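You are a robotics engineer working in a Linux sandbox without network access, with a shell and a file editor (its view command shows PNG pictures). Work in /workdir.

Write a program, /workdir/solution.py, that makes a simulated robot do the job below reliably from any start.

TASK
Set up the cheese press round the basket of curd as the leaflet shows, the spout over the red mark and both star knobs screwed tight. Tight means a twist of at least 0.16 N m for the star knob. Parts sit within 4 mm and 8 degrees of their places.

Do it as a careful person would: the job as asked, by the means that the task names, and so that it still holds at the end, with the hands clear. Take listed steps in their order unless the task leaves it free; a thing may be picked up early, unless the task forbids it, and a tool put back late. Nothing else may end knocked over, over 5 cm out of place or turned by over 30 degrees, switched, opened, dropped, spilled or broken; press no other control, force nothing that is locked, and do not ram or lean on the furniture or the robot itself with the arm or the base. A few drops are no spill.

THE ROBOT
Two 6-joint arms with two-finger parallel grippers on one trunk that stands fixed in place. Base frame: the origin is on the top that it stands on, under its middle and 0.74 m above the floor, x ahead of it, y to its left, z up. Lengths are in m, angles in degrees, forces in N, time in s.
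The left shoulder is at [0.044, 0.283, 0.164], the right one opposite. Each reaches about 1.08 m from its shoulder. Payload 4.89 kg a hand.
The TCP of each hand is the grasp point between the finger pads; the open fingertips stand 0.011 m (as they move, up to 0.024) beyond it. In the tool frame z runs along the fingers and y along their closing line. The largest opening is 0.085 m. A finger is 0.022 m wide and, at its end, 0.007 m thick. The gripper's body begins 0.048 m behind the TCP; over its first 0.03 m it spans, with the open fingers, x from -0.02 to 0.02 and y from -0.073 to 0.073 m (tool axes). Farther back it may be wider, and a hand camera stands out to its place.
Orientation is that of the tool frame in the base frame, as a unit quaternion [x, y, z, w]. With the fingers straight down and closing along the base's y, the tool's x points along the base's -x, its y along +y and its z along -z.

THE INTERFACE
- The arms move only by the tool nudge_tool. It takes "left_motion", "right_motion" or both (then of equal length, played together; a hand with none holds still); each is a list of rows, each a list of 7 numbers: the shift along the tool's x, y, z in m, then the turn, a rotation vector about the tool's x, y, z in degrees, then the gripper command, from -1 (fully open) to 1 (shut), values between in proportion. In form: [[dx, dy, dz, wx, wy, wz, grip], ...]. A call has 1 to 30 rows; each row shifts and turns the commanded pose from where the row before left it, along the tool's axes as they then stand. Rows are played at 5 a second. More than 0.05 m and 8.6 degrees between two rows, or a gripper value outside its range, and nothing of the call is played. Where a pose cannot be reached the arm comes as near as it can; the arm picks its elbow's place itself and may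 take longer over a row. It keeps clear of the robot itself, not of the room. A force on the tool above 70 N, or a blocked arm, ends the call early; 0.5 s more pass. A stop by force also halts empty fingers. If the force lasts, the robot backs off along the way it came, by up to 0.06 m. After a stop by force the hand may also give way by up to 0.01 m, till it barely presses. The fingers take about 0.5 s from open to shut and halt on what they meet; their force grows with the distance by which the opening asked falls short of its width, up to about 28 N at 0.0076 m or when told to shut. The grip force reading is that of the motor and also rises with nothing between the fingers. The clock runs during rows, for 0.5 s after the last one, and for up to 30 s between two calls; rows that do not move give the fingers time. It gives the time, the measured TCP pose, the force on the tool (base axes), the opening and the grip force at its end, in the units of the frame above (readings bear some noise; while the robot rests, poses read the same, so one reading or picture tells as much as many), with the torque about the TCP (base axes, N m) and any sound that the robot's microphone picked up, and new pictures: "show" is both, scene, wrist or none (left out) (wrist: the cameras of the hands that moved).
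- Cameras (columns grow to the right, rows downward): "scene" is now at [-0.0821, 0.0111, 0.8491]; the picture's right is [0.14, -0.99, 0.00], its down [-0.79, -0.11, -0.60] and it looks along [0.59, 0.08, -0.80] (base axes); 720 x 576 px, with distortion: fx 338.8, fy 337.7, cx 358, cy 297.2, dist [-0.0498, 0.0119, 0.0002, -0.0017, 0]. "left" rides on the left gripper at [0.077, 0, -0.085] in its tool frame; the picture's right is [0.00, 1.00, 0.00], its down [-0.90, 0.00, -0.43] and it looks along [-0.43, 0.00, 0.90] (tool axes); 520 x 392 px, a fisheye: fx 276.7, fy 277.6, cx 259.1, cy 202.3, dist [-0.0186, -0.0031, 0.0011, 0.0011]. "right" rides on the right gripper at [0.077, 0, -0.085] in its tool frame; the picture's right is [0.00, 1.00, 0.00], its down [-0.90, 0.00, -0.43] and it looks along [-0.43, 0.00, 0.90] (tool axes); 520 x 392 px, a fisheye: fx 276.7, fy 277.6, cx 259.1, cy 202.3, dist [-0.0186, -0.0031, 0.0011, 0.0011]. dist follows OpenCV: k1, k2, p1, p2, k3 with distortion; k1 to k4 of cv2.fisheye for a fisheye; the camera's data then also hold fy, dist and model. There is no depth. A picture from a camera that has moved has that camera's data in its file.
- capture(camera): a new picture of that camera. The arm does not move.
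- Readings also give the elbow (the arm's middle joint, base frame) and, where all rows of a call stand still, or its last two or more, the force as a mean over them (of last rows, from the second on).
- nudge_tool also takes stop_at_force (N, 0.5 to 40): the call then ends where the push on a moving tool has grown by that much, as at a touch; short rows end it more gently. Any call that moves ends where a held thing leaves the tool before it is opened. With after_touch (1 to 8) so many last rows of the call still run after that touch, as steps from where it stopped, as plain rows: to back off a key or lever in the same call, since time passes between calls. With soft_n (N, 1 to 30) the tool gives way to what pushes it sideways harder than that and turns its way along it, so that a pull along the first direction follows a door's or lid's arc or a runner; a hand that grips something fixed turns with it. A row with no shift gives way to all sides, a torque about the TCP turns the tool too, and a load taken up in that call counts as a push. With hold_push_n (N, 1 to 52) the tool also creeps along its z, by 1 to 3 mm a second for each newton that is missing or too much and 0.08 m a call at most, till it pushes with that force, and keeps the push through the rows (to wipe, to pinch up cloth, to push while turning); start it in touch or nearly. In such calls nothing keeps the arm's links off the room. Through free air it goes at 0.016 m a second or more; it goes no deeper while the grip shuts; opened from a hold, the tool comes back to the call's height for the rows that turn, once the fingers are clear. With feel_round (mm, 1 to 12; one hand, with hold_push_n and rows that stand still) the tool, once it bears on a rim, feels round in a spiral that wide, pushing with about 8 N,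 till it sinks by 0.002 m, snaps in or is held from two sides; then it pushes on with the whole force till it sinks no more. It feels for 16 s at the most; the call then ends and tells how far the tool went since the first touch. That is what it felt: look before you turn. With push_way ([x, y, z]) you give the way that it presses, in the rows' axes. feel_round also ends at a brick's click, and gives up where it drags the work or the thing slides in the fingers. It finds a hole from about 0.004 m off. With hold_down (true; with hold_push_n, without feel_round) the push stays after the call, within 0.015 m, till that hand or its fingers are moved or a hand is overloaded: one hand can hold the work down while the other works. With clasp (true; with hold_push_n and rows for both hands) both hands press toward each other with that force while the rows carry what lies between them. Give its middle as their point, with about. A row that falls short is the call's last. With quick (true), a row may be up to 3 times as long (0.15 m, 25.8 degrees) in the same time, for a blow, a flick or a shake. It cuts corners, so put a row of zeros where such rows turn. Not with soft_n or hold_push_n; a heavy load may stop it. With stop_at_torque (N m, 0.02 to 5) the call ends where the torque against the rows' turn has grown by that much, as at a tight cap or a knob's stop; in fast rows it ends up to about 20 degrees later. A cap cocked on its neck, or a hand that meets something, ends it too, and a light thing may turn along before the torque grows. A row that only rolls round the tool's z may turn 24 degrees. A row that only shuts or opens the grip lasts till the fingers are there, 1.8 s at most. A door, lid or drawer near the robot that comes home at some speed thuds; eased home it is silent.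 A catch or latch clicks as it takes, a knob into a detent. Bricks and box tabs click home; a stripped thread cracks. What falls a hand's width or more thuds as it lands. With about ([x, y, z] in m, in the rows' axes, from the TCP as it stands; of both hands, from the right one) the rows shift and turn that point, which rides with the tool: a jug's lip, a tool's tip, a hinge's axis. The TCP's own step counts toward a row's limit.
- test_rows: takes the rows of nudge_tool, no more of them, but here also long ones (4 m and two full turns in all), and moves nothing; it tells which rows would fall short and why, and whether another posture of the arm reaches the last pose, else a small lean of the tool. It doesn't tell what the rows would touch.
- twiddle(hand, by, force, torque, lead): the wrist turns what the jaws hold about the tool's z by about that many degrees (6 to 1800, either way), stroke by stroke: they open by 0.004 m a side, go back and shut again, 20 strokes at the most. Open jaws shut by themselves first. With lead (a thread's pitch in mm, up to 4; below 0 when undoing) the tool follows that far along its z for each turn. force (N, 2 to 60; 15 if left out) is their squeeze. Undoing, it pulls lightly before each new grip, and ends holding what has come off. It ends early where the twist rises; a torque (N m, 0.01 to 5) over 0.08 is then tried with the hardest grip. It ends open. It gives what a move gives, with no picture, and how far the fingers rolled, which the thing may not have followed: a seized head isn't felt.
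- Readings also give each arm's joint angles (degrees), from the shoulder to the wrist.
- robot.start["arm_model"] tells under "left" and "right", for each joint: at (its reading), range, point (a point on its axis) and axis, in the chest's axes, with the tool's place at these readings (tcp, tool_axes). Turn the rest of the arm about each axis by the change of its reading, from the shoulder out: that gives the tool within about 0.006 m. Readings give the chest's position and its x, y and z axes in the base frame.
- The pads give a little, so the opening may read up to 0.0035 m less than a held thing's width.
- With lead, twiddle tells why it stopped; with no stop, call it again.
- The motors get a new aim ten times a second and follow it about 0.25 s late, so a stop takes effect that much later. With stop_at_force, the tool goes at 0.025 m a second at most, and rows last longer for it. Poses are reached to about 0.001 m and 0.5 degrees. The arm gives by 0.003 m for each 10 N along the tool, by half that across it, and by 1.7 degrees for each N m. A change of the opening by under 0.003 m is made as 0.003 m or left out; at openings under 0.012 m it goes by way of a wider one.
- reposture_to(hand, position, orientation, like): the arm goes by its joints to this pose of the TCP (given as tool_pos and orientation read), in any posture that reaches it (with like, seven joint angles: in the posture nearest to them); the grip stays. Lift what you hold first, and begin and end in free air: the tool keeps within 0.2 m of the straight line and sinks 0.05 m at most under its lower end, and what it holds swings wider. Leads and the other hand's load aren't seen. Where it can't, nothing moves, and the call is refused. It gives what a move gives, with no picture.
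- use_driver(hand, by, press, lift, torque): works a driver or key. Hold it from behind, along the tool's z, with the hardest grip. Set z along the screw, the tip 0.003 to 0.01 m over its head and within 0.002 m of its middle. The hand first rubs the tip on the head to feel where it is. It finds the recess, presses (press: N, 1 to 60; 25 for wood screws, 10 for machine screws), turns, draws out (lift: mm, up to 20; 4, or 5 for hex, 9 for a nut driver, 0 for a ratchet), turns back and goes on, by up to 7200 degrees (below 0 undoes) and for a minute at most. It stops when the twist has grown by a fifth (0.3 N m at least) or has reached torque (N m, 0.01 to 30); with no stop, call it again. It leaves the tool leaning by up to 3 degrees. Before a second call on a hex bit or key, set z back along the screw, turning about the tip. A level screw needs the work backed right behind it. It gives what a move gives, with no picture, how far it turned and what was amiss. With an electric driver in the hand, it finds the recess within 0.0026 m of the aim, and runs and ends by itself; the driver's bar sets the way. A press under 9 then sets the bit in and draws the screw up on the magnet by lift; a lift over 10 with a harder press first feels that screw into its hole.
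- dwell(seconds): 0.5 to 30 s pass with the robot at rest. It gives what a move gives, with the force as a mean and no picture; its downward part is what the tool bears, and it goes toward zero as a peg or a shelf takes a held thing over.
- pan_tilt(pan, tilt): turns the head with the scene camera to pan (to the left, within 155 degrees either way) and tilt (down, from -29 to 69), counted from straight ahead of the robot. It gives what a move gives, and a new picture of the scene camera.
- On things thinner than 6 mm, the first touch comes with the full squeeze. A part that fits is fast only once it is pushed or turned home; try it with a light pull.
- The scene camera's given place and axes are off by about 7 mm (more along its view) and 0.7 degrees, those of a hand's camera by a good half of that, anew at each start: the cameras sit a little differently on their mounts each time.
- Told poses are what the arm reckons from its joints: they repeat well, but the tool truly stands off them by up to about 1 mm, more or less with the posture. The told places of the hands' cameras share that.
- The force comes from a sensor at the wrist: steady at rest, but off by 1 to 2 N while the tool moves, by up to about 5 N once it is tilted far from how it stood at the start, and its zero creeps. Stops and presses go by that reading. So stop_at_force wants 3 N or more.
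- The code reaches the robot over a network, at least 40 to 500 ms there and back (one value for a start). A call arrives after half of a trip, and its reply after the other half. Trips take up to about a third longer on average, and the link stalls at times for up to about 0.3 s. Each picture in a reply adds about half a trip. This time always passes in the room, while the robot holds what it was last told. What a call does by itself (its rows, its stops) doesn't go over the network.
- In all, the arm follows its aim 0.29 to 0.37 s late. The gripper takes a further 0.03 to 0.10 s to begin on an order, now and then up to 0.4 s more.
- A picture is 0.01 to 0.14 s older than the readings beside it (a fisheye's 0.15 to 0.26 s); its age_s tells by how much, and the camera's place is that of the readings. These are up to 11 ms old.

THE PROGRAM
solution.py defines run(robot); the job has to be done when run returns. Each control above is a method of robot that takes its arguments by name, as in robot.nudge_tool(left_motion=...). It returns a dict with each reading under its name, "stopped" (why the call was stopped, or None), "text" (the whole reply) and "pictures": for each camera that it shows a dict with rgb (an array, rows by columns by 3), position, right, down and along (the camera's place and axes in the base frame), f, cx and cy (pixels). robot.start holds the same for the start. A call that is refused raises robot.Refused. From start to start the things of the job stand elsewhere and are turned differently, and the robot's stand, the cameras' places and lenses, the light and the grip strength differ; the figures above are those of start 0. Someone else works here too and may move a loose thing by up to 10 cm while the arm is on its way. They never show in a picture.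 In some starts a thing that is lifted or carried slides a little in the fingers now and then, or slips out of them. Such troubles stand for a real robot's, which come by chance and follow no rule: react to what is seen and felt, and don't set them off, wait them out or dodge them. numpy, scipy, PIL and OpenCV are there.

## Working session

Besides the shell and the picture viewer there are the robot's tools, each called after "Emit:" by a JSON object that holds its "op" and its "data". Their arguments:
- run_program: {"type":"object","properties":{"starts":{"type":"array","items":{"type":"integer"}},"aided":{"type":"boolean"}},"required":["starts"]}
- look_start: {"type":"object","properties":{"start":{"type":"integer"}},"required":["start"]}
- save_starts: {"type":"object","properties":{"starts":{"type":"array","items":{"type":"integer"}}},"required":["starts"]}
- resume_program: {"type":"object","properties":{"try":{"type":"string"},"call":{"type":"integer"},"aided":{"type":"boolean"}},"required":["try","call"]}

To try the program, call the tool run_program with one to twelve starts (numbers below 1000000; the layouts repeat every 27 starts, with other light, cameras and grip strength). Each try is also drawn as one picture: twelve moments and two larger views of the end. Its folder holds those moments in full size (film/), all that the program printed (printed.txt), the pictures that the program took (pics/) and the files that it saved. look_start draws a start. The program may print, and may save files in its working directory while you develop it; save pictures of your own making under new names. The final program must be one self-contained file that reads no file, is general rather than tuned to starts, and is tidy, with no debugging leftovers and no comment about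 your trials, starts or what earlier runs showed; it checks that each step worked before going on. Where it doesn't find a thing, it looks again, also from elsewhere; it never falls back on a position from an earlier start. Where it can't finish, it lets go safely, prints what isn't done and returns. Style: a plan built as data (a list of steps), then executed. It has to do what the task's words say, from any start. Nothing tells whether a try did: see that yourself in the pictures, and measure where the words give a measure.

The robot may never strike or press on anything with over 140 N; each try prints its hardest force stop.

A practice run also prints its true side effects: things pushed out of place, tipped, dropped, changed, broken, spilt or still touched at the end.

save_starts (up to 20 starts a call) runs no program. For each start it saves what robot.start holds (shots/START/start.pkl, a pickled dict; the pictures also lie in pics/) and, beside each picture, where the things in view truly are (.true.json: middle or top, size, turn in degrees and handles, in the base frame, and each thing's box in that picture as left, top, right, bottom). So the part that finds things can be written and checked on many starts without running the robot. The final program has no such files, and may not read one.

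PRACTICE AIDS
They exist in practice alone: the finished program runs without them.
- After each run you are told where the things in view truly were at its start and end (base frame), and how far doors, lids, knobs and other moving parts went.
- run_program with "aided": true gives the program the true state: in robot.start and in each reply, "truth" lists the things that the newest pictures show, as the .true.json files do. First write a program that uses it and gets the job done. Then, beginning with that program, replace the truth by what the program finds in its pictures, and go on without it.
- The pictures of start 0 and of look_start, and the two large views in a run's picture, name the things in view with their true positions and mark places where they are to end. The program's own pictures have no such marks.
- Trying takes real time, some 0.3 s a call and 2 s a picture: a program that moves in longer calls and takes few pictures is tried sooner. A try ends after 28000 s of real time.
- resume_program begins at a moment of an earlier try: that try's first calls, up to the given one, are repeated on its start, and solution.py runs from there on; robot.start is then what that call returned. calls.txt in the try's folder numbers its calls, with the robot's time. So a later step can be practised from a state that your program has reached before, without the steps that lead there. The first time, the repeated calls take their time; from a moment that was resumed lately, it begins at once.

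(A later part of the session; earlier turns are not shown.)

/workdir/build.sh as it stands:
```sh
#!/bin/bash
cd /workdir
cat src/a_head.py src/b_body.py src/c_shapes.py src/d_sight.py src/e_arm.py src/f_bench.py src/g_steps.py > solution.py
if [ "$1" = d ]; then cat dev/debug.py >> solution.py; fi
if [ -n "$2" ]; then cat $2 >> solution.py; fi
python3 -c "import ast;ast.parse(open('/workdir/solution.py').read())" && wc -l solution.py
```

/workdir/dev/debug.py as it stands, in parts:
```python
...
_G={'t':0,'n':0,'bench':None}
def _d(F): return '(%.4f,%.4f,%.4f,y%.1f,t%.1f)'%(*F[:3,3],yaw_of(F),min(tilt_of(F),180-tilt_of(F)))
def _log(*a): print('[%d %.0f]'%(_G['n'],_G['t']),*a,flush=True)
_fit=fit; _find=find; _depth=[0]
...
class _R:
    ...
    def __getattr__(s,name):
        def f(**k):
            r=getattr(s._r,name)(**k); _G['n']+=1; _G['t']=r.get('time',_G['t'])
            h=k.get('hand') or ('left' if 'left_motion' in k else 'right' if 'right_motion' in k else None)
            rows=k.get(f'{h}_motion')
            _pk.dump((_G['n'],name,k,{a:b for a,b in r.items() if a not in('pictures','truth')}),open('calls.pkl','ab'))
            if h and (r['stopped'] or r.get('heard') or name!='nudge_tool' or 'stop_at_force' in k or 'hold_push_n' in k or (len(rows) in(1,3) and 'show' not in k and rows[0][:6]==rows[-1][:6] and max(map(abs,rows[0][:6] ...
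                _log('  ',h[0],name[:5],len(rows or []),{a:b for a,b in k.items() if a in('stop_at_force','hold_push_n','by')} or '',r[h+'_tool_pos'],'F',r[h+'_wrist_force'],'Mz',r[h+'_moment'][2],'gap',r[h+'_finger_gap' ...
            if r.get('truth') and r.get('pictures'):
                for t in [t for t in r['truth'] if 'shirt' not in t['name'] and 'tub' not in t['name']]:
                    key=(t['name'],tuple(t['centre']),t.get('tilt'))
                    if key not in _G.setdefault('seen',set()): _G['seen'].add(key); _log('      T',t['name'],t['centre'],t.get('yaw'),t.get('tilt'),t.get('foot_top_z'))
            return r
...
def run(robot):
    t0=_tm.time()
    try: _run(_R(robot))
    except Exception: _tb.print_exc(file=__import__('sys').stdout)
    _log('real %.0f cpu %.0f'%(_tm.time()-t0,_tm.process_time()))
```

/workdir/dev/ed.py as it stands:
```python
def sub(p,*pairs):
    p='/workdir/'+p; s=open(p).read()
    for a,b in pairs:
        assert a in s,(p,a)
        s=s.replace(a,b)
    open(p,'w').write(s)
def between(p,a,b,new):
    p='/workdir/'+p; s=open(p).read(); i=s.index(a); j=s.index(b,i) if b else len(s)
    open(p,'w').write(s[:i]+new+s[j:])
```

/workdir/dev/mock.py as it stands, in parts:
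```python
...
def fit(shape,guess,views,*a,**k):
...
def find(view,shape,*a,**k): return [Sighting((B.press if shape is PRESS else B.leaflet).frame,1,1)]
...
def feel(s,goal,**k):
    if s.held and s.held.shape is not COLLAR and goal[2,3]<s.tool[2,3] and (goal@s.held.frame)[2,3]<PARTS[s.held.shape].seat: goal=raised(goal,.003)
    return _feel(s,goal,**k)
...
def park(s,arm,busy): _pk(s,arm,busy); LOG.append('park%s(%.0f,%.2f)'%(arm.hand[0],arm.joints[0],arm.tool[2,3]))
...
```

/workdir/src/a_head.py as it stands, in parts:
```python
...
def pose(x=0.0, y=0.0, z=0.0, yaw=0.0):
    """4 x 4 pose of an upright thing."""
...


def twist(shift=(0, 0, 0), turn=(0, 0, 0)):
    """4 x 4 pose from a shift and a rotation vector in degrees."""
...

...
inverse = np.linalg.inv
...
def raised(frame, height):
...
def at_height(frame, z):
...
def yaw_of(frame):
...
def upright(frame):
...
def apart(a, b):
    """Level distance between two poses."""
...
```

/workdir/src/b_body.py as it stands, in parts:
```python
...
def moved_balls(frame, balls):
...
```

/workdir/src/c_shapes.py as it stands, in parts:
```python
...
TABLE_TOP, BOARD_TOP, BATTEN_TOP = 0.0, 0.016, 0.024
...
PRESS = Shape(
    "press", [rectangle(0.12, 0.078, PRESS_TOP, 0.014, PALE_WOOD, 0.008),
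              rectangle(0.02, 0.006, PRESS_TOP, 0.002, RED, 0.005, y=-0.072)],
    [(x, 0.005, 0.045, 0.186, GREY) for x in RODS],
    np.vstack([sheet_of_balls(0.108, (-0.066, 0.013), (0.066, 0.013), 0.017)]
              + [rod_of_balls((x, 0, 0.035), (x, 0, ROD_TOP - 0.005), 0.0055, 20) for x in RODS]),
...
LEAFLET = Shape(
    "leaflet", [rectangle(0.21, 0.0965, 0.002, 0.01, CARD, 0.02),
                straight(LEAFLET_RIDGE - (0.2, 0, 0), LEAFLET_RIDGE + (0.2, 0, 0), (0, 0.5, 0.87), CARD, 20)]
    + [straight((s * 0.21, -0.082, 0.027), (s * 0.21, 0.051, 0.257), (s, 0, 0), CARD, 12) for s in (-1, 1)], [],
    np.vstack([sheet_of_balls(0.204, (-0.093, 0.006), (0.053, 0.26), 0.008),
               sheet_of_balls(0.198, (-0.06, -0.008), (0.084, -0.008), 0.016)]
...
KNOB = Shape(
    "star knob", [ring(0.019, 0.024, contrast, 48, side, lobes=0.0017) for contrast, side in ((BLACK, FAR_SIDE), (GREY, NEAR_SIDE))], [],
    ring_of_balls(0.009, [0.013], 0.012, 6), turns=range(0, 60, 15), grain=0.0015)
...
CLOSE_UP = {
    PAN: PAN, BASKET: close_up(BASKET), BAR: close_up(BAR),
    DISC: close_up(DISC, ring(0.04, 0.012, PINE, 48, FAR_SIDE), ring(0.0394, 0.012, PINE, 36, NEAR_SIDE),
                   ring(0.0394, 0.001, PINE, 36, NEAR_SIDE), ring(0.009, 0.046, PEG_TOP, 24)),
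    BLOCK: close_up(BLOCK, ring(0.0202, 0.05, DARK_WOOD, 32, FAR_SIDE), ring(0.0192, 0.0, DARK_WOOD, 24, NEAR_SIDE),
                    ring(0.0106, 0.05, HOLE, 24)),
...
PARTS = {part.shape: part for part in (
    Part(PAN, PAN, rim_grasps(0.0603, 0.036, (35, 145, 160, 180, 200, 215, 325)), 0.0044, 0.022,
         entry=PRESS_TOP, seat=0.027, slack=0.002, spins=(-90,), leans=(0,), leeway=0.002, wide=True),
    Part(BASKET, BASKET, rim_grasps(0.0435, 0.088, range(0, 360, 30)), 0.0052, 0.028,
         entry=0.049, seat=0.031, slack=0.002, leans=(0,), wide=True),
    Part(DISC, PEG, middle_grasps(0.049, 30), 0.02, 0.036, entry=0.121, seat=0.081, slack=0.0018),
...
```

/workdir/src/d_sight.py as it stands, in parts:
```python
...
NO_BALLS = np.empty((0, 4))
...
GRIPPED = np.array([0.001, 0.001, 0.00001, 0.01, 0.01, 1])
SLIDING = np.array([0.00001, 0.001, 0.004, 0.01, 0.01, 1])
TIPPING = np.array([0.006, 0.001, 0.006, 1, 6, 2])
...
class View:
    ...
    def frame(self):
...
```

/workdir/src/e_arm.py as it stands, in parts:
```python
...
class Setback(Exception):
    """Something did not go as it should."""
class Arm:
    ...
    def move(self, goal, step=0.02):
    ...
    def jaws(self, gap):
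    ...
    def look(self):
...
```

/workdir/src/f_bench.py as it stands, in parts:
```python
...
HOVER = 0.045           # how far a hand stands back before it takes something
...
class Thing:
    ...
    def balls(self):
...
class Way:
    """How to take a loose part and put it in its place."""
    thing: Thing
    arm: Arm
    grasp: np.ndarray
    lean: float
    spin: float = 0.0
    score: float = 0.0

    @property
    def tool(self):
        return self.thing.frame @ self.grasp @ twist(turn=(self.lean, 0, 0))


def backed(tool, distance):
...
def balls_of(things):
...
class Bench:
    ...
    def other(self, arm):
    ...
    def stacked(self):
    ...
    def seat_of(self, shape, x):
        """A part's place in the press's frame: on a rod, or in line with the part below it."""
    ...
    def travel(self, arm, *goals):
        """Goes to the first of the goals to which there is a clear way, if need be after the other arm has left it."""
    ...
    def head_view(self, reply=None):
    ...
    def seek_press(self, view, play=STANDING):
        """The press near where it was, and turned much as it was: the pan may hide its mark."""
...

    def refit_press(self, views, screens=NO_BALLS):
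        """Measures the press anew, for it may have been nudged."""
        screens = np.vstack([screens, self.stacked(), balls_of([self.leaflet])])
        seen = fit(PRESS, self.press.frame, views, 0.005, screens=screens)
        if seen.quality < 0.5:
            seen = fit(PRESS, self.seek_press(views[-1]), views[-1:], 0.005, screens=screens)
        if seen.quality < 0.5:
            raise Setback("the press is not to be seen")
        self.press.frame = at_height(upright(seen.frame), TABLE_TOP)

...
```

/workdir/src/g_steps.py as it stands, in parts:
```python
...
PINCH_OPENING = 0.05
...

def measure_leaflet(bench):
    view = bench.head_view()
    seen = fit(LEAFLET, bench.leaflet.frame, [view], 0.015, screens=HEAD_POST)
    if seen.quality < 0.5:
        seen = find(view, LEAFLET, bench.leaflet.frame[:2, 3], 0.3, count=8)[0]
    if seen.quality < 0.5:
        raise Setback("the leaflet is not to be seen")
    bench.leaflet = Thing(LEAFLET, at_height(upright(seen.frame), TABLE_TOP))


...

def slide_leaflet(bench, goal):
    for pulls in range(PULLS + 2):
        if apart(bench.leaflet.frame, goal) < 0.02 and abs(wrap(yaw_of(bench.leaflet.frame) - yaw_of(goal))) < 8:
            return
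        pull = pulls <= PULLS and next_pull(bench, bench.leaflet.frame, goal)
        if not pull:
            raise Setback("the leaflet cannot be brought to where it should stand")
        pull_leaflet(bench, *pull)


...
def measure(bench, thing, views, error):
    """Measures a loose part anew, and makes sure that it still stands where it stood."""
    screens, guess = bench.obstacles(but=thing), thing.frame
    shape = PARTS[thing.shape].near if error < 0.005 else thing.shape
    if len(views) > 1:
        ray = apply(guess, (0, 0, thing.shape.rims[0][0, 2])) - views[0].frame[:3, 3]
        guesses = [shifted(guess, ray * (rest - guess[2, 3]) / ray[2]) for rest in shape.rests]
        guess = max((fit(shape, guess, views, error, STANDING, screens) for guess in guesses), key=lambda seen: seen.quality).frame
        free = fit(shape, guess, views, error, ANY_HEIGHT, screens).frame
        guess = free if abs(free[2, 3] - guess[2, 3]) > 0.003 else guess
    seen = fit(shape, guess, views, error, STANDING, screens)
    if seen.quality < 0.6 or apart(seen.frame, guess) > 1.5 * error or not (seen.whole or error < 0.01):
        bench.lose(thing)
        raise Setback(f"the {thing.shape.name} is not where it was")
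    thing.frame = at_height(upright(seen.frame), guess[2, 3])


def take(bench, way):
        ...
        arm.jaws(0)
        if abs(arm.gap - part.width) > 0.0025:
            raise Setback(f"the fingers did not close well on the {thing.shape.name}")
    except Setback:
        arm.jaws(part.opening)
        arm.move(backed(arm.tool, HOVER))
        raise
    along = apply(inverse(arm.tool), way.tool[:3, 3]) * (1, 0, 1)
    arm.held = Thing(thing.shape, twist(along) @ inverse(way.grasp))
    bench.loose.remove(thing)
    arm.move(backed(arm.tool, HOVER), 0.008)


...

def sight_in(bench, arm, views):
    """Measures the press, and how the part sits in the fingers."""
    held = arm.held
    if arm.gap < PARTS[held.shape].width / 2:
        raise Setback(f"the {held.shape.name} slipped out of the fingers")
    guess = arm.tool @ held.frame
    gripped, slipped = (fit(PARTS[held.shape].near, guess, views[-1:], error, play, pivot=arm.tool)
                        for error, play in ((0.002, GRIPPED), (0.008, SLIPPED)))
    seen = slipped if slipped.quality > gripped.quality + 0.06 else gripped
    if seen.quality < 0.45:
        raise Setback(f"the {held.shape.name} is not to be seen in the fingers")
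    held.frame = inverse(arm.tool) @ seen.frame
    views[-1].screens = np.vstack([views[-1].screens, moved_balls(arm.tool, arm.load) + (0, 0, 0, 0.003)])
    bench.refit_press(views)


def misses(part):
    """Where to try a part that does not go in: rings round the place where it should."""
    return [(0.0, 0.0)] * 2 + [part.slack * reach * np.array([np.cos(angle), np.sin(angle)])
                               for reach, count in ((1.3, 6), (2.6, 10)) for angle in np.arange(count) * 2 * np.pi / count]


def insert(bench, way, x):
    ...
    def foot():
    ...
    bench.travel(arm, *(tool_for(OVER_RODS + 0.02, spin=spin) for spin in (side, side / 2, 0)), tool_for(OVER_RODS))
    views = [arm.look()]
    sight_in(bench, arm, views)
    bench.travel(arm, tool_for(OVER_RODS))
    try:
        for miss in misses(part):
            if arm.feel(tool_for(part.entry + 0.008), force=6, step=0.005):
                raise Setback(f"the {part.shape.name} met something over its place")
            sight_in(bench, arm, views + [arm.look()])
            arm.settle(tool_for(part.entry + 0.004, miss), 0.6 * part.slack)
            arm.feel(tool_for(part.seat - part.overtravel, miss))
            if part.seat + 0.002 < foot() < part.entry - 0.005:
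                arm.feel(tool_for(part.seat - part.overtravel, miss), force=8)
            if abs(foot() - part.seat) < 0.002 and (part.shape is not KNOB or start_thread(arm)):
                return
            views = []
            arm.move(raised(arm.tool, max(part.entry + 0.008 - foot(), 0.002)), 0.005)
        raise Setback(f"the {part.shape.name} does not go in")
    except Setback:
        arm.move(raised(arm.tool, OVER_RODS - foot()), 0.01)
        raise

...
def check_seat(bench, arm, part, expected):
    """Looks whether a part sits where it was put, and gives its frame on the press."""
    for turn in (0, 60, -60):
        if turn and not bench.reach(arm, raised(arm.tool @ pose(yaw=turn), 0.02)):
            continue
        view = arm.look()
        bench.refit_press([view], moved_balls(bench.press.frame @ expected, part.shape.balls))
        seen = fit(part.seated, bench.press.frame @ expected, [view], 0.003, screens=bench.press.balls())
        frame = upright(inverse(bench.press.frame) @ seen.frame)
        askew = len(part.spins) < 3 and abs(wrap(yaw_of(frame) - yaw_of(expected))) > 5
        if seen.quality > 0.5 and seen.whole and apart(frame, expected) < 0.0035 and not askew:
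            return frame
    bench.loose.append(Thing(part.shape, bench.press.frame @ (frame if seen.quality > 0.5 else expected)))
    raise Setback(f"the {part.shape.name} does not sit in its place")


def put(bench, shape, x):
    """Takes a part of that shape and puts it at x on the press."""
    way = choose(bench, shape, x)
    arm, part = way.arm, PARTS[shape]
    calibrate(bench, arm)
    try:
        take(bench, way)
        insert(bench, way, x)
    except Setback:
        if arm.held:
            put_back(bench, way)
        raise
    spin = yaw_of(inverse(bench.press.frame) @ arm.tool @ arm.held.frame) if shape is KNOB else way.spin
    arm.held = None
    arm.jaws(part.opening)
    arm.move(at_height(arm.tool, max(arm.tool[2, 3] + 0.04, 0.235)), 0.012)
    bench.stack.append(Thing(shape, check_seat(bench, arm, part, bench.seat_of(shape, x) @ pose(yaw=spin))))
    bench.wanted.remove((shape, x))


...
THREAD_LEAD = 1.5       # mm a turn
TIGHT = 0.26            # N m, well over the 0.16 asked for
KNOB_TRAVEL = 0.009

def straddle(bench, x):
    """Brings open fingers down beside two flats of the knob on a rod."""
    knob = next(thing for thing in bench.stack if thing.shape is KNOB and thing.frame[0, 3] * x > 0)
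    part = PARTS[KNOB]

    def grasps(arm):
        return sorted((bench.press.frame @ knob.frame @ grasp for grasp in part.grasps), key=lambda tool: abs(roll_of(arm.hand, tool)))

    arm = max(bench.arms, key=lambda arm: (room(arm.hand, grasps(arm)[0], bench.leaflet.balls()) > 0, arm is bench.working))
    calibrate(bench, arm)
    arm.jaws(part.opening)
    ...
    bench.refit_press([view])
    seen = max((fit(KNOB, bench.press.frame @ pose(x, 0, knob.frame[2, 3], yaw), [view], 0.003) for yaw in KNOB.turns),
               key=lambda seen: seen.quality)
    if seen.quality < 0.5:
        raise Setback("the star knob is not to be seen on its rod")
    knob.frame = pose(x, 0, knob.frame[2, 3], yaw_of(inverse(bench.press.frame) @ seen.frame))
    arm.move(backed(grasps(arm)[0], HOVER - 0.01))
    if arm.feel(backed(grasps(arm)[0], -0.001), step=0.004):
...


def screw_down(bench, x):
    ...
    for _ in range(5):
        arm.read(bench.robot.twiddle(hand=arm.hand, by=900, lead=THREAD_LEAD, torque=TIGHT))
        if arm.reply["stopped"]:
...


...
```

```bash
cd /workdir/dev; cat > u2.py <<'E'
from ed import *
sub('src/f_bench.py',
('''    score: float = 0.0

''','''    score: float = 0.0
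    taken: np.ndarray = None    # the part's frame, counted from the tool's, when the fingers closed

'''),
('''        screens = np.vstack([screens, self.stacked(), balls_of([self.leaflet])])
        seen = fit(PRESS, self.press.frame, views, 0.005, screens=screens)
        if seen.quality < 0.5:
            seen = fit(PRESS, self.seek_press(views[-1]), views[-1:], 0.005, screens=screens)
''','''        def fitted(frame, views):
            on_press = moved_balls(frame, balls_of(self.stack + [newest]))
            return fit(PRESS, frame, views, 0.005, screens=np.vstack([on_press, self.leaflet.balls()]))

        seen = fitted(self.press.frame, views)
        if seen.quality < 0.5:
            seen = fitted(self.seek_press(views[-1]), views[-1:])
'''),
('def refit_press(self, views, screens=NO_BALLS):','def refit_press(self, views, newest=None):'),
)
between('src/g_steps.py','def measure_leaflet','def slide_leaflet','''def measure_leaflet(bench, arm):
    """Measures the leaflet anew; if it is not where it was, the arm makes way for the head to seek it."""
    seen = fit(LEAFLET, bench.leaflet.frame, [bench.head_view(), arm.look()], 0.015)
    if seen.quality < 0.45:
        bench.park(arm, np.vstack([bench.leaflet.balls(), bench.other(arm).balls()]))
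        seen = find(bench.head_view(), LEAFLET, bench.leaflet.frame[:2, 3], 0.3, count=8)[0]
    if seen.quality < 0.45:
        raise Setback("the leaflet is not to be seen")
    bench.leaflet = Thing(LEAFLET, at_height(upright(seen.frame), TABLE_TOP))


def pull_leaflet(bench, arm, grasp, goal):
    """Pinches the leaflet by its top edge and slides it over the table."""
    arm.jaws(PINCH_OPENING)
    bench.travel(arm, backed(bench.leaflet.frame @ grasp, HOVER))
    measure_leaflet(bench, arm)
    bench.travel(arm, backed(bench.leaflet.frame @ grasp, HOVER))
    try:
        if arm.feel(bench.leaflet.frame @ grasp, step=0.005):
            raise Setback("the fingers met the leaflet's edge")
        arm.jaws(0)
        if not 0.0005 < arm.gap < 0.012:
            raise Setback("the fingers missed the leaflet")
        arm.feel(goal @ grasp, force=10, step=0.005)
        bench.leaflet = Thing(LEAFLET, at_height(upright(arm.tool @ inverse(grasp)), TABLE_TOP))
    finally:
        arm.jaws(PINCH_OPENING)
        arm.move(backed(arm.tool, HOVER))
    measure_leaflet(bench, arm)


''')
sub('src/g_steps.py',
('''    shape = PARTS[thing.shape].near if error < 0.005 else thing.shape
''','''    shape, enough = (CLOSE_UP[thing.shape], 0.35) if error < 0.005 else (thing.shape, 0.55)
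'''),
('if seen.quality < 0.6 or apart(seen.frame, guess)','if seen.quality < enough or apart(seen.frame, guess)'),
('''    arm.held = Thing(thing.shape, twist(along) @ inverse(way.grasp))
''','''    way.taken = twist(along) @ inverse(way.grasp)
    arm.held = Thing(thing.shape, way.taken)
'''))
between('src/g_steps.py','def sight_in','def misses','''def sight_in(bench, way, views):
    """Measures the press, and how the part sits in the fingers: as it was taken, slid down, or tipped."""
    arm, part = way.arm, PARTS[way.thing.shape]
    if arm.gap < part.width / 2:
        raise Setback(f"the {part.shape.name} slipped out of the fingers")

    def fitted(guess, play, error=0.002):
        return fit(CLOSE_UP[part.shape], guess, views[-1:], error, play, pivot=arm.tool)

    taken = arm.tool @ way.taken
    seen = max((fitted(raised(taken, -drop), SLIDING) for drop in (0, 0.004, 0.008, 0.012)), key=lambda seen: seen.quality)
    if abs(seen.frame[2, 3] - taken[2, 3]) < 0.0018:
        seen = fitted(taken, GRIPPED)
    if part.wide and (tipped := fitted(seen.frame, TIPPING, 0.006)).quality > seen.quality + 0.06:
        seen = tipped
    if seen.quality < 0.3:
        raise Setback(f"the {part.shape.name} is not to be seen in the fingers")
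    arm.held.frame = inverse(arm.tool) @ seen.frame
    views[-1].screens = np.vstack([views[-1].screens, moved_balls(arm.tool, arm.load) + (0, 0, 0, 0.003)])
    bench.refit_press(views)


''')
sub('src/g_steps.py',
('sight_in(bench, arm, views)','sight_in(bench, way, views)'),
('sight_in(bench, arm, views + [arm.look()])','sight_in(bench, way, views + [arm.look()])'),
('if abs(foot() - part.seat) < 0.002 and (part','if abs(foot() - part.seat) < part.leeway and (part'),
('''        bench.refit_press([view], moved_balls(bench.press.frame @ expected, part.shape.balls))
''','''        bench.refit_press([view], Thing(part.shape, expected))
'''),
('''    spin = yaw_of(inverse(bench.press.frame) @ arm.tool @ arm.held.frame) if shape is KNOB else way.spin
    arm.held = None
    arm.jaws(part.opening)
    arm.move(at_height(arm.tool, max(arm.tool[2, 3] + 0.04, 0.235)), 0.012)
    bench.stack.append(Thing(shape, check_seat(bench, arm, part, bench.seat_of(shape, x) @ pose(yaw=spin))))
''','''    seat = bench.seat_of(shape, x) @ pose(yaw=way.spin)
    arm.held = None
    arm.jaws(part.opening)
    arm.move(at_height(arm.tool, max(arm.tool[2, 3] + 0.04, 0.235)), 0.012)
    bench.stack.append(Thing(shape, seat if shape is KNOB else check_seat(bench, arm, part, seat)))
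'''),
('''    seen = max((fit(KNOB, bench.press.frame @ pose(x, 0, knob.frame[2, 3], yaw), [view], 0.003) for yaw in KNOB.turns),
               key=lambda seen: seen.quality)
    if seen.quality < 0.5:
        raise Setback("the star knob is not to be seen on its rod")
    knob.frame = pose(x, 0, knob.frame[2, 3], yaw_of(inverse(bench.press.frame) @ seen.frame))
''','''    seen = max((fit(CLOSE_UP[KNOB], bench.press.frame @ pose(x, 0, knob.frame[2, 3], yaw), [view], 0.004) for yaw in KNOB.turns),
               key=lambda seen: seen.quality)
    if seen.quality > 0.45:
        knob.frame = upright(inverse(bench.press.frame) @ seen.frame)
'''),
('by=900, lead=THREAD_LEAD, torque=TIGHT))','by=900, lead=THREAD_LEAD, torque=SNUG, force=10))'),
('''TIGHT = 0.26            # N m, well over the 0.16 asked for
''','''SNUG = 0.07             # N m, at which a knob has come down on its collar
TIGHT = 0.24            # N m, well over the 0.16 asked for
'''),
)
sub('dev/debug.py',
('''def _log(*a): print('[%d %.0f]'%(_G['n'],_G['t']),*a,flush=True)''','''_LF=open('log.txt','a')
def _log(*a):
    _LF.write(' '.join(map(str,('[%d %.0f]'%(_G['n'],_G['t']),)+a))+'\\n'); _LF.flush()
_print=print
def print(*a,**k): _log('!!',*a); _print('[%d %.0f]'%(_G['n'],_G['t']),*a,flush=True)'''),
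("if a not in('pictures','truth')}","if a not in('pictures',)}"),
("    _log('real %.0f cpu","    print('real %.0f cpu"))
E
python3 u2.py; cd ..; ./build.sh d; cd dev; sed -i 's/goal=raised(goal,.003)/goal=raised(goal,PARTS[s.held.shape].overtravel)/' mock.py; timeout 500 python3 mock.py "[0,1,25]" | cut -c1-400
```

```text
1540 solution.py
0 14s rows 1389 calls 180 parkl(60,0.60) cal6 cal1 look look look SLIDE 0.16 right x0.00 p30 pan:r basket:r parkr(48,0.60) cal6 disc:l block:l bar:l collar:l collar:l knob:l knob:l SLIDE 0.16 left x-0.00 p45 parkr(-12,0.45) parkl(58,0.45)
1 5s rows 1127 calls 154 parkl(13,0.45) cal6 cal1 look look look pan:r basket:r disc:r block:r bar:r-7 collar:r collar:r knob:r knob:r parkr(28,0.45)
25 26s rows 1356 calls 175 parkl(14,0.45) parkr(-16,0.45) cal6 cal1 look look look SLIDE 0.32 right x0.00 p-45 pan:r parkl(-6,0.45) basket:r disc:r block:r bar:r collar:r collar:r knob:r knob:r SLIDE 0.32 right x-0.06 p-45 parkr(11,0.45)
```

Emit:
{"op": "run_program", "data": {"starts": [0,1,2,4,5,6,7,8,9,11,12,25], "aided": true}}

```text
start 0: the program ran to its end; ended at 913 s after 351 calls; force stops 0; side effects: none; picture: runs/022_start0/film.png
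truly, at the start (base frame, m): cheese press base middle [0.482, 0.093, 0.096], turned 92.0 degrees; whey pan middle [0.621, -0.223, 0.027], turned 179.0 degrees; curd basket middle [0.47, -0.235, 0.061], turned 89.0 degrees; pressing disc middle [0.631, 0.346, 0.039], turned 100.0 degrees; pressing block middle [0.533, 0.328, 0.041], turned 100.0 degrees; cross bar middle [0.525, 0.459, 0.034], turned -170.0 degrees; thrust collar middle [0.523, -0.116, 0.025], turned 89.0 degrees; thrust collar middle [0.453, -0.114, 0.025], turned 89.0 degrees; star knob middle [0.454, 0.284, 0.028], turned 100.0 degrees; star knob middle [0.442, 0.353, 0.028], turned 100.0 degrees; cheese press left board middle [0.551, -0.192, 0.014], turned 89.0 degrees; cheese press leaflet middle [0.202, 0.122, 0.133], turned 101.0 degrees; cheese press right board middle [0.538, 0.385, 0.012], turned 100.0 degrees
truly, at the end (base frame, m): cheese press base middle [0.48, 0.095, 0.096], turned 93.0 degrees; whey pan middle [0.496, 0.096, 0.038], turned 93.0 degrees; curd basket middle [0.481, 0.096, 0.076], turned 154.0 degrees; pressing disc middle [0.481, 0.095, 0.104], turned 69.0 degrees; pressing block middle [0.482, 0.095, 0.118], turned 71.0 degrees; cross bar middle [0.481, 0.094, 0.153], turned 93.0 degrees; thrust collar middle [0.486, 0.0, 0.172], turned 100.0 degrees; thrust collar middle [0.475, 0.19, 0.172], turned 126.0 degrees; star knob middle [0.475, 0.19, 0.194], turned -95.0 degrees; star knob middle [0.486, 0.0, 0.194], turned 133.0 degrees; cheese press leaflet middle [0.208, 0.104, 0.133], turned 100.0 degrees
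[99 210] pressing disc into the basket: the pressing disc is not where it was
[151 301] cross bar over both rods: the left arm did not arrive (stopped in row 5 (left hand): the held thing left the tool; the commanded pose is now the measured one)
[351 913] The press is set up.
[351 913] real 1428 cpu 29

start 1: the program ran to its end; ended at 1877 s after 662 calls; force stops 0; side effects: none; picture: runs/022_start1/film.png
truly, at the start (base frame, m): cheese press base middle [0.415, -0.006, 0.096], turned 36.0 degrees; whey pan middle [0.206, -0.283, 0.027], turned 124.0 degrees; curd basket middle [0.108, -0.168, 0.061], turned 34.0 degrees; pressing disc middle [0.642, 0.119, 0.039], turned 41.0 degrees; pressing block middle [0.576, 0.194, 0.041], turned 41.0 degrees; cross bar middle [0.684, 0.268, 0.034], turned 131.0 degrees; thrust collar middle [0.236, -0.142, 0.025], turned 34.0 degrees; thrust collar middle [0.196, -0.084, 0.025], turned 34.0 degrees; star knob middle [0.497, 0.238, 0.028], turned 41.0 degrees; star knob middle [0.55, 0.284, 0.028], turned 41.0 degrees; cheese press right board middle [0.627, 0.219, 0.012], turned 41.0 degrees; cheese press leaflet middle [0.213, 0.244, 0.133], turned 46.0 degrees
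truly, at the end (base frame, m): cheese press base middle [0.415, -0.006, 0.096], turned 36.0 degrees; whey pan middle [0.424, -0.019, 0.038], turned 35.0 degrees; curd basket middle [0.415, -0.006, 0.076], turned 11.0 degrees; pressing disc middle [0.415, -0.007, 0.104], turned 14.0 degrees; pressing block middle [0.311, 0.17, 0.02], turned -134.0 degrees; cross bar middle [0.684, 0.268, 0.034], turned 131.0 degrees; thrust collar middle [0.236, -0.142, 0.025], turned 34.0 degrees; thrust collar middle [0.196, -0.084, 0.025], turned 34.0 degrees; star knob middle [0.486, 0.258, 0.028], turned 31.0 degrees; star knob middle [0.55, 0.284, 0.028], turned 41.0 degrees; cheese press leaflet middle [0.212, 0.244, 0.133], turned 46.0 degrees
[54 128] curd basket onto the pan: the right arm did not arrive (stopped in row 7 (right hand): the held thing left the tool; the commanded pose is now the measured one)
[109 242] pressing block over the disc's peg: the right arm did not arrive (stopped in row 9 (right hand): the held thing left the tool; the commanded pose is now the measured one)
[177 441] pressing block over the disc's peg: no pressing block is to be seen
[241 631] pressing block over the disc's peg: no pressing block is to be seen
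[301 809] pressing block over the disc's peg: no pressing block is to be seen
[361 986] pressing block over the disc's peg: no pressing block is to be seen
[421 1163] pressing block over the disc's peg: no pressing block is to be seen
[481 1342] pressing block over the disc's peg: no pressing block is to be seen
[541 1519] pressing block over the disc's peg: no pressing block is to be seen
[601 1696] pressing block over the disc's peg: no pressing block is to be seen
[661 1873] pressing block over the disc's peg: no pressing block is to be seen
[662 1877] Not done: pressing block over the disc's peg; cross bar over both rods; first thrust collar onto its rod; second thrust collar onto its rod; first star knob onto its rod; second star knob onto its rod; first star knob screwed down; second star knob screwed down; first star knob tight; second star knob tight
[662 1877] real 2371 cpu 89

start 2: the program ran to its end; ended at 819 s after 288 calls; force stops 0; side effects: none; picture: runs/022_start2/film.png
truly, at the start (base frame, m): cheese press base middle [0.379, 0.037, 0.096], turned 50.0 degrees; whey pan middle [0.202, -0.234, 0.027], turned 143.0 degrees; curd basket middle [0.073, -0.156, 0.061], turned 53.0 degrees; pressing disc middle [0.582, 0.154, 0.039], turned 42.0 degrees; pressing block middle [0.515, 0.228, 0.041], turned 42.0 degrees; cross bar middle [0.622, 0.304, 0.034], turned 132.0 degrees; thrust collar middle [0.185, -0.09, 0.025], turned 53.0 degrees; thrust collar middle [0.129, -0.048, 0.025], turned 53.0 degrees; star knob middle [0.436, 0.271, 0.028], turned 42.0 degrees; star knob middle [0.488, 0.318, 0.028], turned 42.0 degrees; cheese press leaflet middle [0.155, 0.244, 0.133], turned 49.0 degrees; cheese press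 right board middle [0.566, 0.254, 0.012], turned 42.0 degrees
truly, at the end (base frame, m): cheese press base middle [0.378, 0.038, 0.096], turned 48.0 degrees; whey pan middle [0.389, 0.028, 0.038], turned 49.0 degrees; curd basket middle [0.377, 0.038, 0.076], turned 42.0 degrees; pressing disc middle [0.377, 0.039, 0.104], turned 26.0 degrees; pressing block middle [0.376, 0.039, 0.118], turned 56.0 degrees; cross bar middle [0.378, 0.038, 0.153], turned 48.0 degrees; thrust collar middle [0.315, -0.033, 0.172], turned 51.0 degrees; thrust collar middle [0.441, 0.109, 0.172], turned -11.0 degrees; star knob middle [0.442, 0.108, 0.194], turned -167.0 degrees; star knob middle [0.315, -0.032, 0.194], turned -167.0 degrees
[288 819] The press is set up.
[288 819] real 1316 cpu 19

start 4: the program ran to its end; ended at 930 s after 335 calls; force stops 0; side effects: none; picture: runs/022_start4/film.png
truly, at the start (base frame, m): cheese press base middle [0.423, -0.005, 0.096], turned 47.0 degrees; whey pan middle [0.208, -0.28, 0.027], turned 129.0 degrees; curd basket middle [0.102, -0.173, 0.061], turned 39.0 degrees; pressing disc middle [0.639, 0.135, 0.039], turned 47.0 degrees; pressing block middle [0.566, 0.203, 0.041], turned 47.0 degrees; cross bar middle [0.665, 0.288, 0.034], turned 137.0 degrees; thrust collar middle [0.227, -0.136, 0.025], turned 39.0 degrees; thrust collar middle [0.183, -0.082, 0.025], turned 39.0 degrees; star knob middle [0.483, 0.239, 0.028], turned 47.0 degrees; star knob middle [0.531, 0.29, 0.028], turned 47.0 degrees; cheese press right board middle [0.614, 0.233, 0.012], turned 47.0 degrees
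truly, at the end (base frame, m): cheese press base middle [0.421, -0.005, 0.096], turned 47.0 degrees; whey pan middle [0.433, -0.015, 0.038], turned 47.0 degrees; curd basket middle [0.422, -0.005, 0.076], turned 31.0 degrees; pressing disc middle [0.423, -0.006, 0.104], turned 28.0 degrees; pressing block middle [0.423, -0.006, 0.118], turned 63.0 degrees; cross bar middle [0.421, -0.005, 0.153], turned -133.0 degrees; thrust collar middle [0.357, -0.075, 0.172], turned 26.0 degrees; thrust collar middle [0.486, 0.064, 0.172], turned 14.0 degrees; star knob middle [0.486, 0.064, 0.194], turned -169.0 degrees; star knob middle [0.356, -0.074, 0.194], turned -172.0 degrees; cheese press leaflet middle [0.19, 0.213, 0.133], turned 48.0 degrees
[32 73] whey pan into the recess, its spout over the red mark: the right arm did not arrive (stopped in row 1 (right hand): the held thing left the tool; the commanded pose is now the measured one)
[67 149] curd basket onto the pan: the right arm did not arrive (stopped in row 6 (right hand): the held thing left the tool; the commanded pose is now the measured one)
[102 217] pressing disc into the basket: the right arm did not arrive (stopped in row 8 (right hand): the held thing left the tool; the commanded pose is now the measured one)
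[335 930] The press is set up.
[335 930] real 1462 cpu 21

start 5: the program ran to its end; ended at 885 s after 289 calls; force stops 0; side effects: none; picture: runs/022_start5/film.png
truly, at the start (base frame, m): cheese press base middle [0.392, 0.026, 0.096], turned 57.0 degrees; whey pan middle [0.214, -0.289, 0.027], turned 127.0 degrees; curd basket middle [0.111, -0.179, 0.061], turned 37.0 degrees; pressing disc middle [0.653, 0.112, 0.039], turned 50.0 degrees; pressing block middle [0.576, 0.176, 0.041], turned 50.0 degrees; cross bar middle [0.67, 0.266, 0.034], turned 140.0 degrees; thrust collar middle [0.237, -0.146, 0.025], turned 37.0 degrees; thrust collar middle [0.195, -0.091, 0.025], turned 37.0 degrees; star knob middle [0.491, 0.207, 0.028], turned 50.0 degrees; star knob middle [0.536, 0.261, 0.028], turned 50.0 degrees; cheese press right board middle [0.623, 0.209, 0.012], turned 50.0 degrees; cheese press leaflet middle [0.205, 0.231, 0.133], turned 47.0 degrees
truly, at the end (base frame, m): cheese press base middle [0.391, 0.025, 0.096], turned 56.0 degrees; whey pan middle [0.403, 0.017, 0.038], turned 57.0 degrees; curd basket middle [0.391, 0.024, 0.076], turned 35.0 degrees; pressing disc middle [0.392, 0.024, 0.104], turned 42.0 degrees; pressing block middle [0.391, 0.024, 0.118], turned 43.0 degrees; cross bar middle [0.391, 0.025, 0.153], turned -123.0 degrees; thrust collar middle [0.338, -0.055, 0.172], turned 31.0 degrees; thrust collar middle [0.444, 0.104, 0.172], turned 2.0 degrees; star knob middle [0.443, 0.104, 0.194], turned -98.0 degrees; star knob middle [0.338, -0.054, 0.194], turned -158.0 degrees
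[25 68] whey pan into the recess, its spout over the red mark: the whey pan is not where it was
[289 884] The press is set up.
[289 884] real 1408 cpu 20

start 6: the program ran to its end; ended at 848 s after 276 calls; force stops 0; side effects: none; picture: runs/022_start6/film.png
truly, at the start (base frame, m): cheese press base middle [0.379, 0.035, 0.096], turned 40.0 degrees; whey pan middle [0.228, -0.254, 0.027], turned 137.0 degrees; curd basket middle [0.107, -0.164, 0.061], turned 47.0 degrees; pressing disc middle [0.606, 0.117, 0.039], turned 45.0 degrees; pressing block middle [0.535, 0.187, 0.041], turned 45.0 degrees; cross bar middle [0.638, 0.269, 0.034], turned 135.0 degrees; thrust collar middle [0.225, -0.11, 0.025], turned 47.0 degrees; thrust collar middle [0.174, -0.062, 0.025], turned 47.0 degrees; star knob middle [0.454, 0.226, 0.028], turned 45.0 degrees; star knob middle [0.503, 0.275, 0.028], turned 45.0 degrees; cheese press right board middle [0.585, 0.216, 0.012], turned 45.0 degrees; cheese press leaflet middle [0.214, 0.234, 0.133], turned 46.0 degrees
truly, at the end (base frame, m): cheese press base middle [0.378, 0.035, 0.096], turned 38.0 degrees; whey pan middle [0.387, 0.024, 0.038], turned 38.0 degrees; curd basket middle [0.377, 0.036, 0.076], turned 28.0 degrees; pressing disc middle [0.376, 0.037, 0.104], turned 79.0 degrees; pressing block middle [0.376, 0.038, 0.118], turned 50.0 degrees; cross bar middle [0.377, 0.035, 0.153], turned -142.0 degrees; thrust collar middle [0.452, 0.094, 0.172], turned 64.0 degrees; thrust collar middle [0.303, -0.024, 0.172], turned 39.0 degrees; star knob middle [0.303, -0.023, 0.194], turned -162.0 degrees; star knob middle [0.452, 0.094, 0.194], turned -159.0 degrees
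[276 848] The press is set up.
[276 848] real 1343 cpu 18

start 7: the program ran to its end; ended at 734 s after 305 calls; force stops 0; side effects: none; picture: runs/022_start7/film.png
truly, at the start (base frame, m): cheese press base middle [0.333, 0.012, 0.096], turned 27.0 degrees; whey pan middle [0.188, -0.29, 0.027], turned 139.0 degrees; curd basket middle [0.064, -0.171, 0.061], turned 49.0 degrees; pressing disc middle [0.6, 0.09, 0.039], turned 41.0 degrees; pressing block middle [0.534, 0.165, 0.041], turned 41.0 degrees; cross bar middle [0.642, 0.24, 0.034], turned 131.0 degrees; thrust collar middle [0.182, -0.146, 0.025], turned 49.0 degrees; thrust collar middle [0.129, -0.1, 0.025], turned 49.0 degrees; star knob middle [0.456, 0.209, 0.028], turned 41.0 degrees; star knob middle [0.508, 0.255, 0.028], turned 41.0 degrees; cheese press right board middle [0.586, 0.19, 0.012], turned 41.0 degrees; cheese press leaflet middle [0.165, 0.223, 0.133], turned 45.0 degrees
truly, at the end (base frame, m): cheese press base middle [0.333, 0.012, 0.096], turned 27.0 degrees; whey pan middle [0.214, -0.107, 0.044], turned 8.0 degrees; curd basket middle [0.064, -0.171, 0.061], turned 49.0 degrees; pressing disc middle [0.6, 0.09, 0.039], turned 41.0 degrees; pressing block middle [0.534, 0.165, 0.041], turned 41.0 degrees; cross bar middle [0.642, 0.24, 0.034], turned 131.0 degrees; thrust collar middle [0.181, -0.146, 0.025], turned 48.0 degrees; thrust collar middle [0.129, -0.1, 0.025], turned 49.0 degrees; star knob middle [0.456, 0.209, 0.028], turned 41.0 degrees; star knob middle [0.508, 0.255, 0.028], turned 41.0 degrees
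[31 71] whey pan into the recess, its spout over the red mark: the fingers did not close well on the whey pan
[42 84] whey pan into the recess, its spout over the red mark: the fingers did not close well on the whey pan
[54 105] whey pan into the recess, its spout over the red mark: the fingers did not close well on the whey pan
[65 120] whey pan into the recess, its spout over the red mark: the fingers did not close well on the whey pan
[76 134] whey pan into the recess, its spout over the red mark: the fingers did not close well on the whey pan
[90 163] whey pan into the recess, its spout over the red mark: the right arm finds no clear way
[103 191] whey pan into the recess, its spout over the red mark: the right arm did not arrive (stopped in row 28 (right hand): the held thing left the tool; the commanded pose is now the measured one)
[167 361] whey pan into the recess, its spout over the red mark: no whey pan, no thrust collar is to be seen
[236 547] whey pan into the recess, its spout over the red mark: no whey pan, no thrust collar is to be seen
[304 730] whey pan into the recess, its spout over the red mark: no whey pan, no thrust collar is to be seen
[305 734] Not done: whey pan into the recess, its spout over the red mark; curd basket onto the pan; pressing disc into the basket; pressing block over the disc's peg; cross bar over both rods; first thrust collar onto its rod; second thrust collar onto its rod; first star knob onto its rod; second star knob onto its rod; first star knob screwed down; second star knob screwed down; first star knob tight; second star knob tight
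[305 734] real 962 cpu 61

start 8: the program ran to its end; ended at 1030 s after 351 calls; force stops 0; side effects: none; picture: runs/022_start8/film.png
truly, at the start (base frame, m): cheese press base middle [0.549, 0.11, 0.096], turned 102.0 degrees; whey pan middle [0.619, -0.213, 0.027], turned -178.0 degrees; curd basket middle [0.469, -0.233, 0.061], turned 92.0 degrees; pressing disc middle [0.638, 0.344, 0.039], turned 92.0 degrees; pressing block middle [0.539, 0.34, 0.041], turned 92.0 degrees; cross bar middle [0.548, 0.471, 0.034], turned -178.0 degrees; thrust collar middle [0.516, -0.111, 0.025], turned 92.0 degrees; thrust collar middle [0.446, -0.113, 0.025], turned 92.0 degrees; star knob middle [0.455, 0.306, 0.028], turned 92.0 degrees; star knob middle [0.452, 0.376, 0.028], turned 92.0 degrees; cheese press left board middle [0.548, -0.185, 0.014], turned 92.0 degrees; cheese press right board middle [0.551, 0.396, 0.012], turned 92.0 degrees; cheese press leaflet middle [0.229, 0.125, 0.133], turned 99.0 degrees
truly, at the end (base frame, m): cheese press base middle [0.548, 0.111, 0.096], turned 102.0 degrees; whey pan middle [0.562, 0.114, 0.038], turned 102.0 degrees; curd basket middle [0.548, 0.111, 0.076], turned 164.0 degrees; pressing disc middle [0.549, 0.111, 0.104], turned 71.0 degrees; pressing block middle [0.55, 0.111, 0.118], turned 72.0 degrees; cross bar middle [0.548, 0.111, 0.153], turned 102.0 degrees; thrust collar middle [0.567, 0.018, 0.172], turned 92.0 degrees; thrust collar middle [0.528, 0.204, 0.172], turned 102.0 degrees; star knob middle [0.528, 0.204, 0.194], turned -145.0 degrees; star knob middle [0.568, 0.018, 0.194], turned 126.0 degrees; cheese press leaflet middle [0.227, 0.127, 0.133], turned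 97.0 degrees
[351 1030] The press is set up.
[351 1030] real 1586 cpu 28

start 9: the program ran to its end; ended at 956 s after 303 calls; force stops 0; side effects: none; picture: runs/022_start9/film.png
truly, at the start (base frame, m): cheese press base middle [0.343, -0.009, 0.096], turned 47.0 degrees; whey pan middle [0.204, -0.301, 0.027], turned 134.0 degrees; curd basket middle [0.108, -0.122, 0.061], turned 34.0 degrees; pressing disc middle [0.583, 0.08, 0.039], turned 48.0 degrees; pressing block middle [0.508, 0.147, 0.041], turned 48.0 degrees; cross bar middle [0.606, 0.234, 0.034], turned 138.0 degrees; thrust collar middle [0.211, -0.156, 0.025], turned 44.0 degrees; thrust collar middle [0.164, -0.105, 0.025], turned 44.0 degrees; star knob middle [0.425, 0.181, 0.028], turned 48.0 degrees; star knob middle [0.471, 0.233, 0.028], turned 48.0 degrees; cheese press right board middle [0.556, 0.178, 0.012], turned 48.0 degrees; cheese press leaflet middle [0.171, 0.223, 0.133], turned 43.0 degrees
truly, at the end (base frame, m): cheese press base middle [0.342, -0.01, 0.096], turned 47.0 degrees; whey pan middle [0.354, -0.02, 0.038], turned 46.0 degrees; curd basket middle [0.343, -0.01, 0.076], turned 25.0 degrees; pressing disc middle [0.343, -0.009, 0.104], turned 31.0 degrees; pressing block middle [0.343, -0.008, 0.118], turned 63.0 degrees; cross bar middle [0.342, -0.01, 0.153], turned -133.0 degrees; thrust collar middle [0.278, -0.079, 0.172], turned 60.0 degrees; thrust collar middle [0.408, 0.06, 0.172], turned 31.0 degrees; star knob middle [0.277, -0.079, 0.194], turned -172.0 degrees; star knob middle [0.408, 0.059, 0.194], turned -154.0 degrees
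[114 281] cross bar over both rods: the right arm did not arrive (stopped in row 5 (right hand): the held thing left the tool; the commanded pose is now the measured one)
[303 956] The press is set up.
[303 956] real 1496 cpu 20

start 11: the program ran to its end; ended at 929 s after 321 calls; force stops 0; side effects: none; picture: runs/022_start11/film.png
truly, at the start (base frame, m): cheese press base middle [0.386, 0.051, 0.096], turned 40.0 degrees; whey pan middle [0.189, -0.25, 0.027], turned 132.0 degrees; curd basket middle [0.077, -0.149, 0.061], turned 42.0 degrees; pressing disc middle [0.594, 0.165, 0.039], turned 44.0 degrees; pressing block middle [0.525, 0.237, 0.041], turned 44.0 degrees; cross bar middle [0.629, 0.316, 0.034], turned 134.0 degrees; thrust collar middle [0.2, -0.106, 0.025], turned 42.0 degrees; thrust collar middle [0.153, -0.054, 0.025], turned 42.0 degrees; star knob middle [0.444, 0.278, 0.028], turned 44.0 degrees; star knob middle [0.495, 0.326, 0.028], turned 44.0 degrees; cheese press leaflet middle [0.168, 0.247, 0.133], turned 42.0 degrees; cheese press right board middle [0.575, 0.264, 0.012], turned 44.0 degrees
truly, at the end (base frame, m): cheese press base middle [0.386, 0.05, 0.096], turned 40.0 degrees; whey pan middle [0.396, 0.037, 0.038], turned 39.0 degrees; curd basket middle [0.385, 0.048, 0.076], turned 23.0 degrees; pressing disc middle [0.386, 0.048, 0.104], turned 80.0 degrees; pressing block middle [0.386, 0.048, 0.118], turned 53.0 degrees; cross bar middle [0.387, 0.049, 0.153], turned 40.0 degrees; thrust collar middle [0.314, -0.012, 0.172], turned 48.0 degrees; thrust collar middle [0.46, 0.111, 0.172], turned 55.0 degrees; star knob middle [0.459, 0.111, 0.194], turned -179.0 degrees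; star knob middle [0.314, -0.011, 0.194], turned -176.0 degrees; cheese press leaflet middle [0.168, 0.247, 0.133], turned 42.0 degrees
[321 928] The press is set up.
[321 928] real 1523 cpu 19

start 12: the program ran to its end; ended at 890 s after 306 calls; force stops 0; side effects: none; picture: runs/022_start12/film.png
truly, at the start (base frame, m): cheese press base middle [0.374, 0.039, 0.096], turned 48.0 degrees; whey pan middle [0.215, -0.258, 0.027], turned 135.0 degrees; curd basket middle [0.099, -0.162, 0.061], turned 45.0 degrees; pressing disc middle [0.625, 0.123, 0.039], turned 44.0 degrees; pressing block middle [0.556, 0.195, 0.041], turned 44.0 degrees; cross bar middle [0.66, 0.275, 0.034], turned 134.0 degrees; thrust collar middle [0.219, -0.113, 0.025], turned 45.0 degrees; thrust collar middle [0.17, -0.063, 0.025], turned 45.0 degrees; star knob middle [0.476, 0.236, 0.028], turned 44.0 degrees; star knob middle [0.526, 0.284, 0.028], turned 44.0 degrees; cheese press leaflet middle [0.163, 0.229, 0.133], turned 43.0 degrees; cheese press right board middle [0.606, 0.223, 0.012], turned 44.0 degrees; cheese press left board middle [0.187, -0.187, 0.014], turned 45.0 degrees
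truly, at the end (base frame, m): cheese press base middle [0.373, 0.039, 0.096], turned 47.0 degrees; whey pan middle [0.383, 0.029, 0.038], turned 48.0 degrees; curd basket middle [0.372, 0.039, 0.076], turned 35.0 degrees; pressing disc middle [0.371, 0.038, 0.104], turned 25.0 degrees; pressing block middle [0.372, 0.038, 0.118], turned 59.0 degrees; cross bar middle [0.373, 0.039, 0.153], turned -133.0 degrees; thrust collar middle [0.438, 0.108, 0.172], turned 63.0 degrees; thrust collar middle [0.308, -0.03, 0.172], turned 38.0 degrees; star knob middle [0.308, -0.03, 0.194], turned -152.0 degrees; star knob middle [0.438, 0.109, 0.194], turned -153.0 degrees
[25 61] whey pan into the recess, its spout over the red mark: the whey pan is not where it was
[38 85] whey pan into the recess, its spout over the red mark: the fingers did not close well on the whey pan
[306 890] The press is set up.
[306 890] real 1417 cpu 21

start 25: the program ran to its end; ended at 991 s after 373 calls; force stops 0; side effects: none; picture: runs/022_start25/film.png
truly, at the start (base frame, m): cheese press base middle [0.533, -0.333, 0.096], turned 79.0 degrees; whey pan middle [0.601, -0.66, 0.027], turned -179.0 degrees; curd basket middle [0.452, -0.678, 0.061], turned 91.0 degrees; pressing disc middle [0.623, -0.056, 0.039], turned 99.0 degrees; pressing block middle [0.524, -0.072, 0.041], turned 99.0 degrees; cross bar middle [0.517, 0.059, 0.034], turned -171.0 degrees; thrust collar middle [0.499, -0.557, 0.025], turned 91.0 degrees; thrust collar middle [0.429, -0.559, 0.025], turned 91.0 degrees; star knob middle [0.445, -0.116, 0.028], turned 99.0 degrees; star knob middle [0.434, -0.047, 0.028], turned 99.0 degrees; cheese press right board middle [0.53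, -0.015, 0.012], turned 99.0 degrees
truly, at the end (base frame, m): cheese press base middle [0.529, -0.334, 0.096], turned 80.0 degrees; whey pan middle [0.543, -0.337, 0.038], turned 81.0 degrees; curd basket middle [0.528, -0.334, 0.076], turned 175.0 degrees; pressing disc middle [0.527, -0.334, 0.104], turned 57.0 degrees; pressing block middle [0.527, -0.334, 0.118], turned 59.0 degrees; cross bar middle [0.53, -0.334, 0.153], turned -100.0 degrees; thrust collar middle [0.513, -0.428, 0.172], turned 110.0 degrees; thrust collar middle [0.546, -0.241, 0.172], turned 139.0 degrees; star knob middle [0.546, -0.241, 0.194], turned -137.0 degrees; star knob middle [0.512, -0.428, 0.194], turned 148.0 degrees
[368 990] The press is set up.
[368 990] real 1524 cpu 38
```

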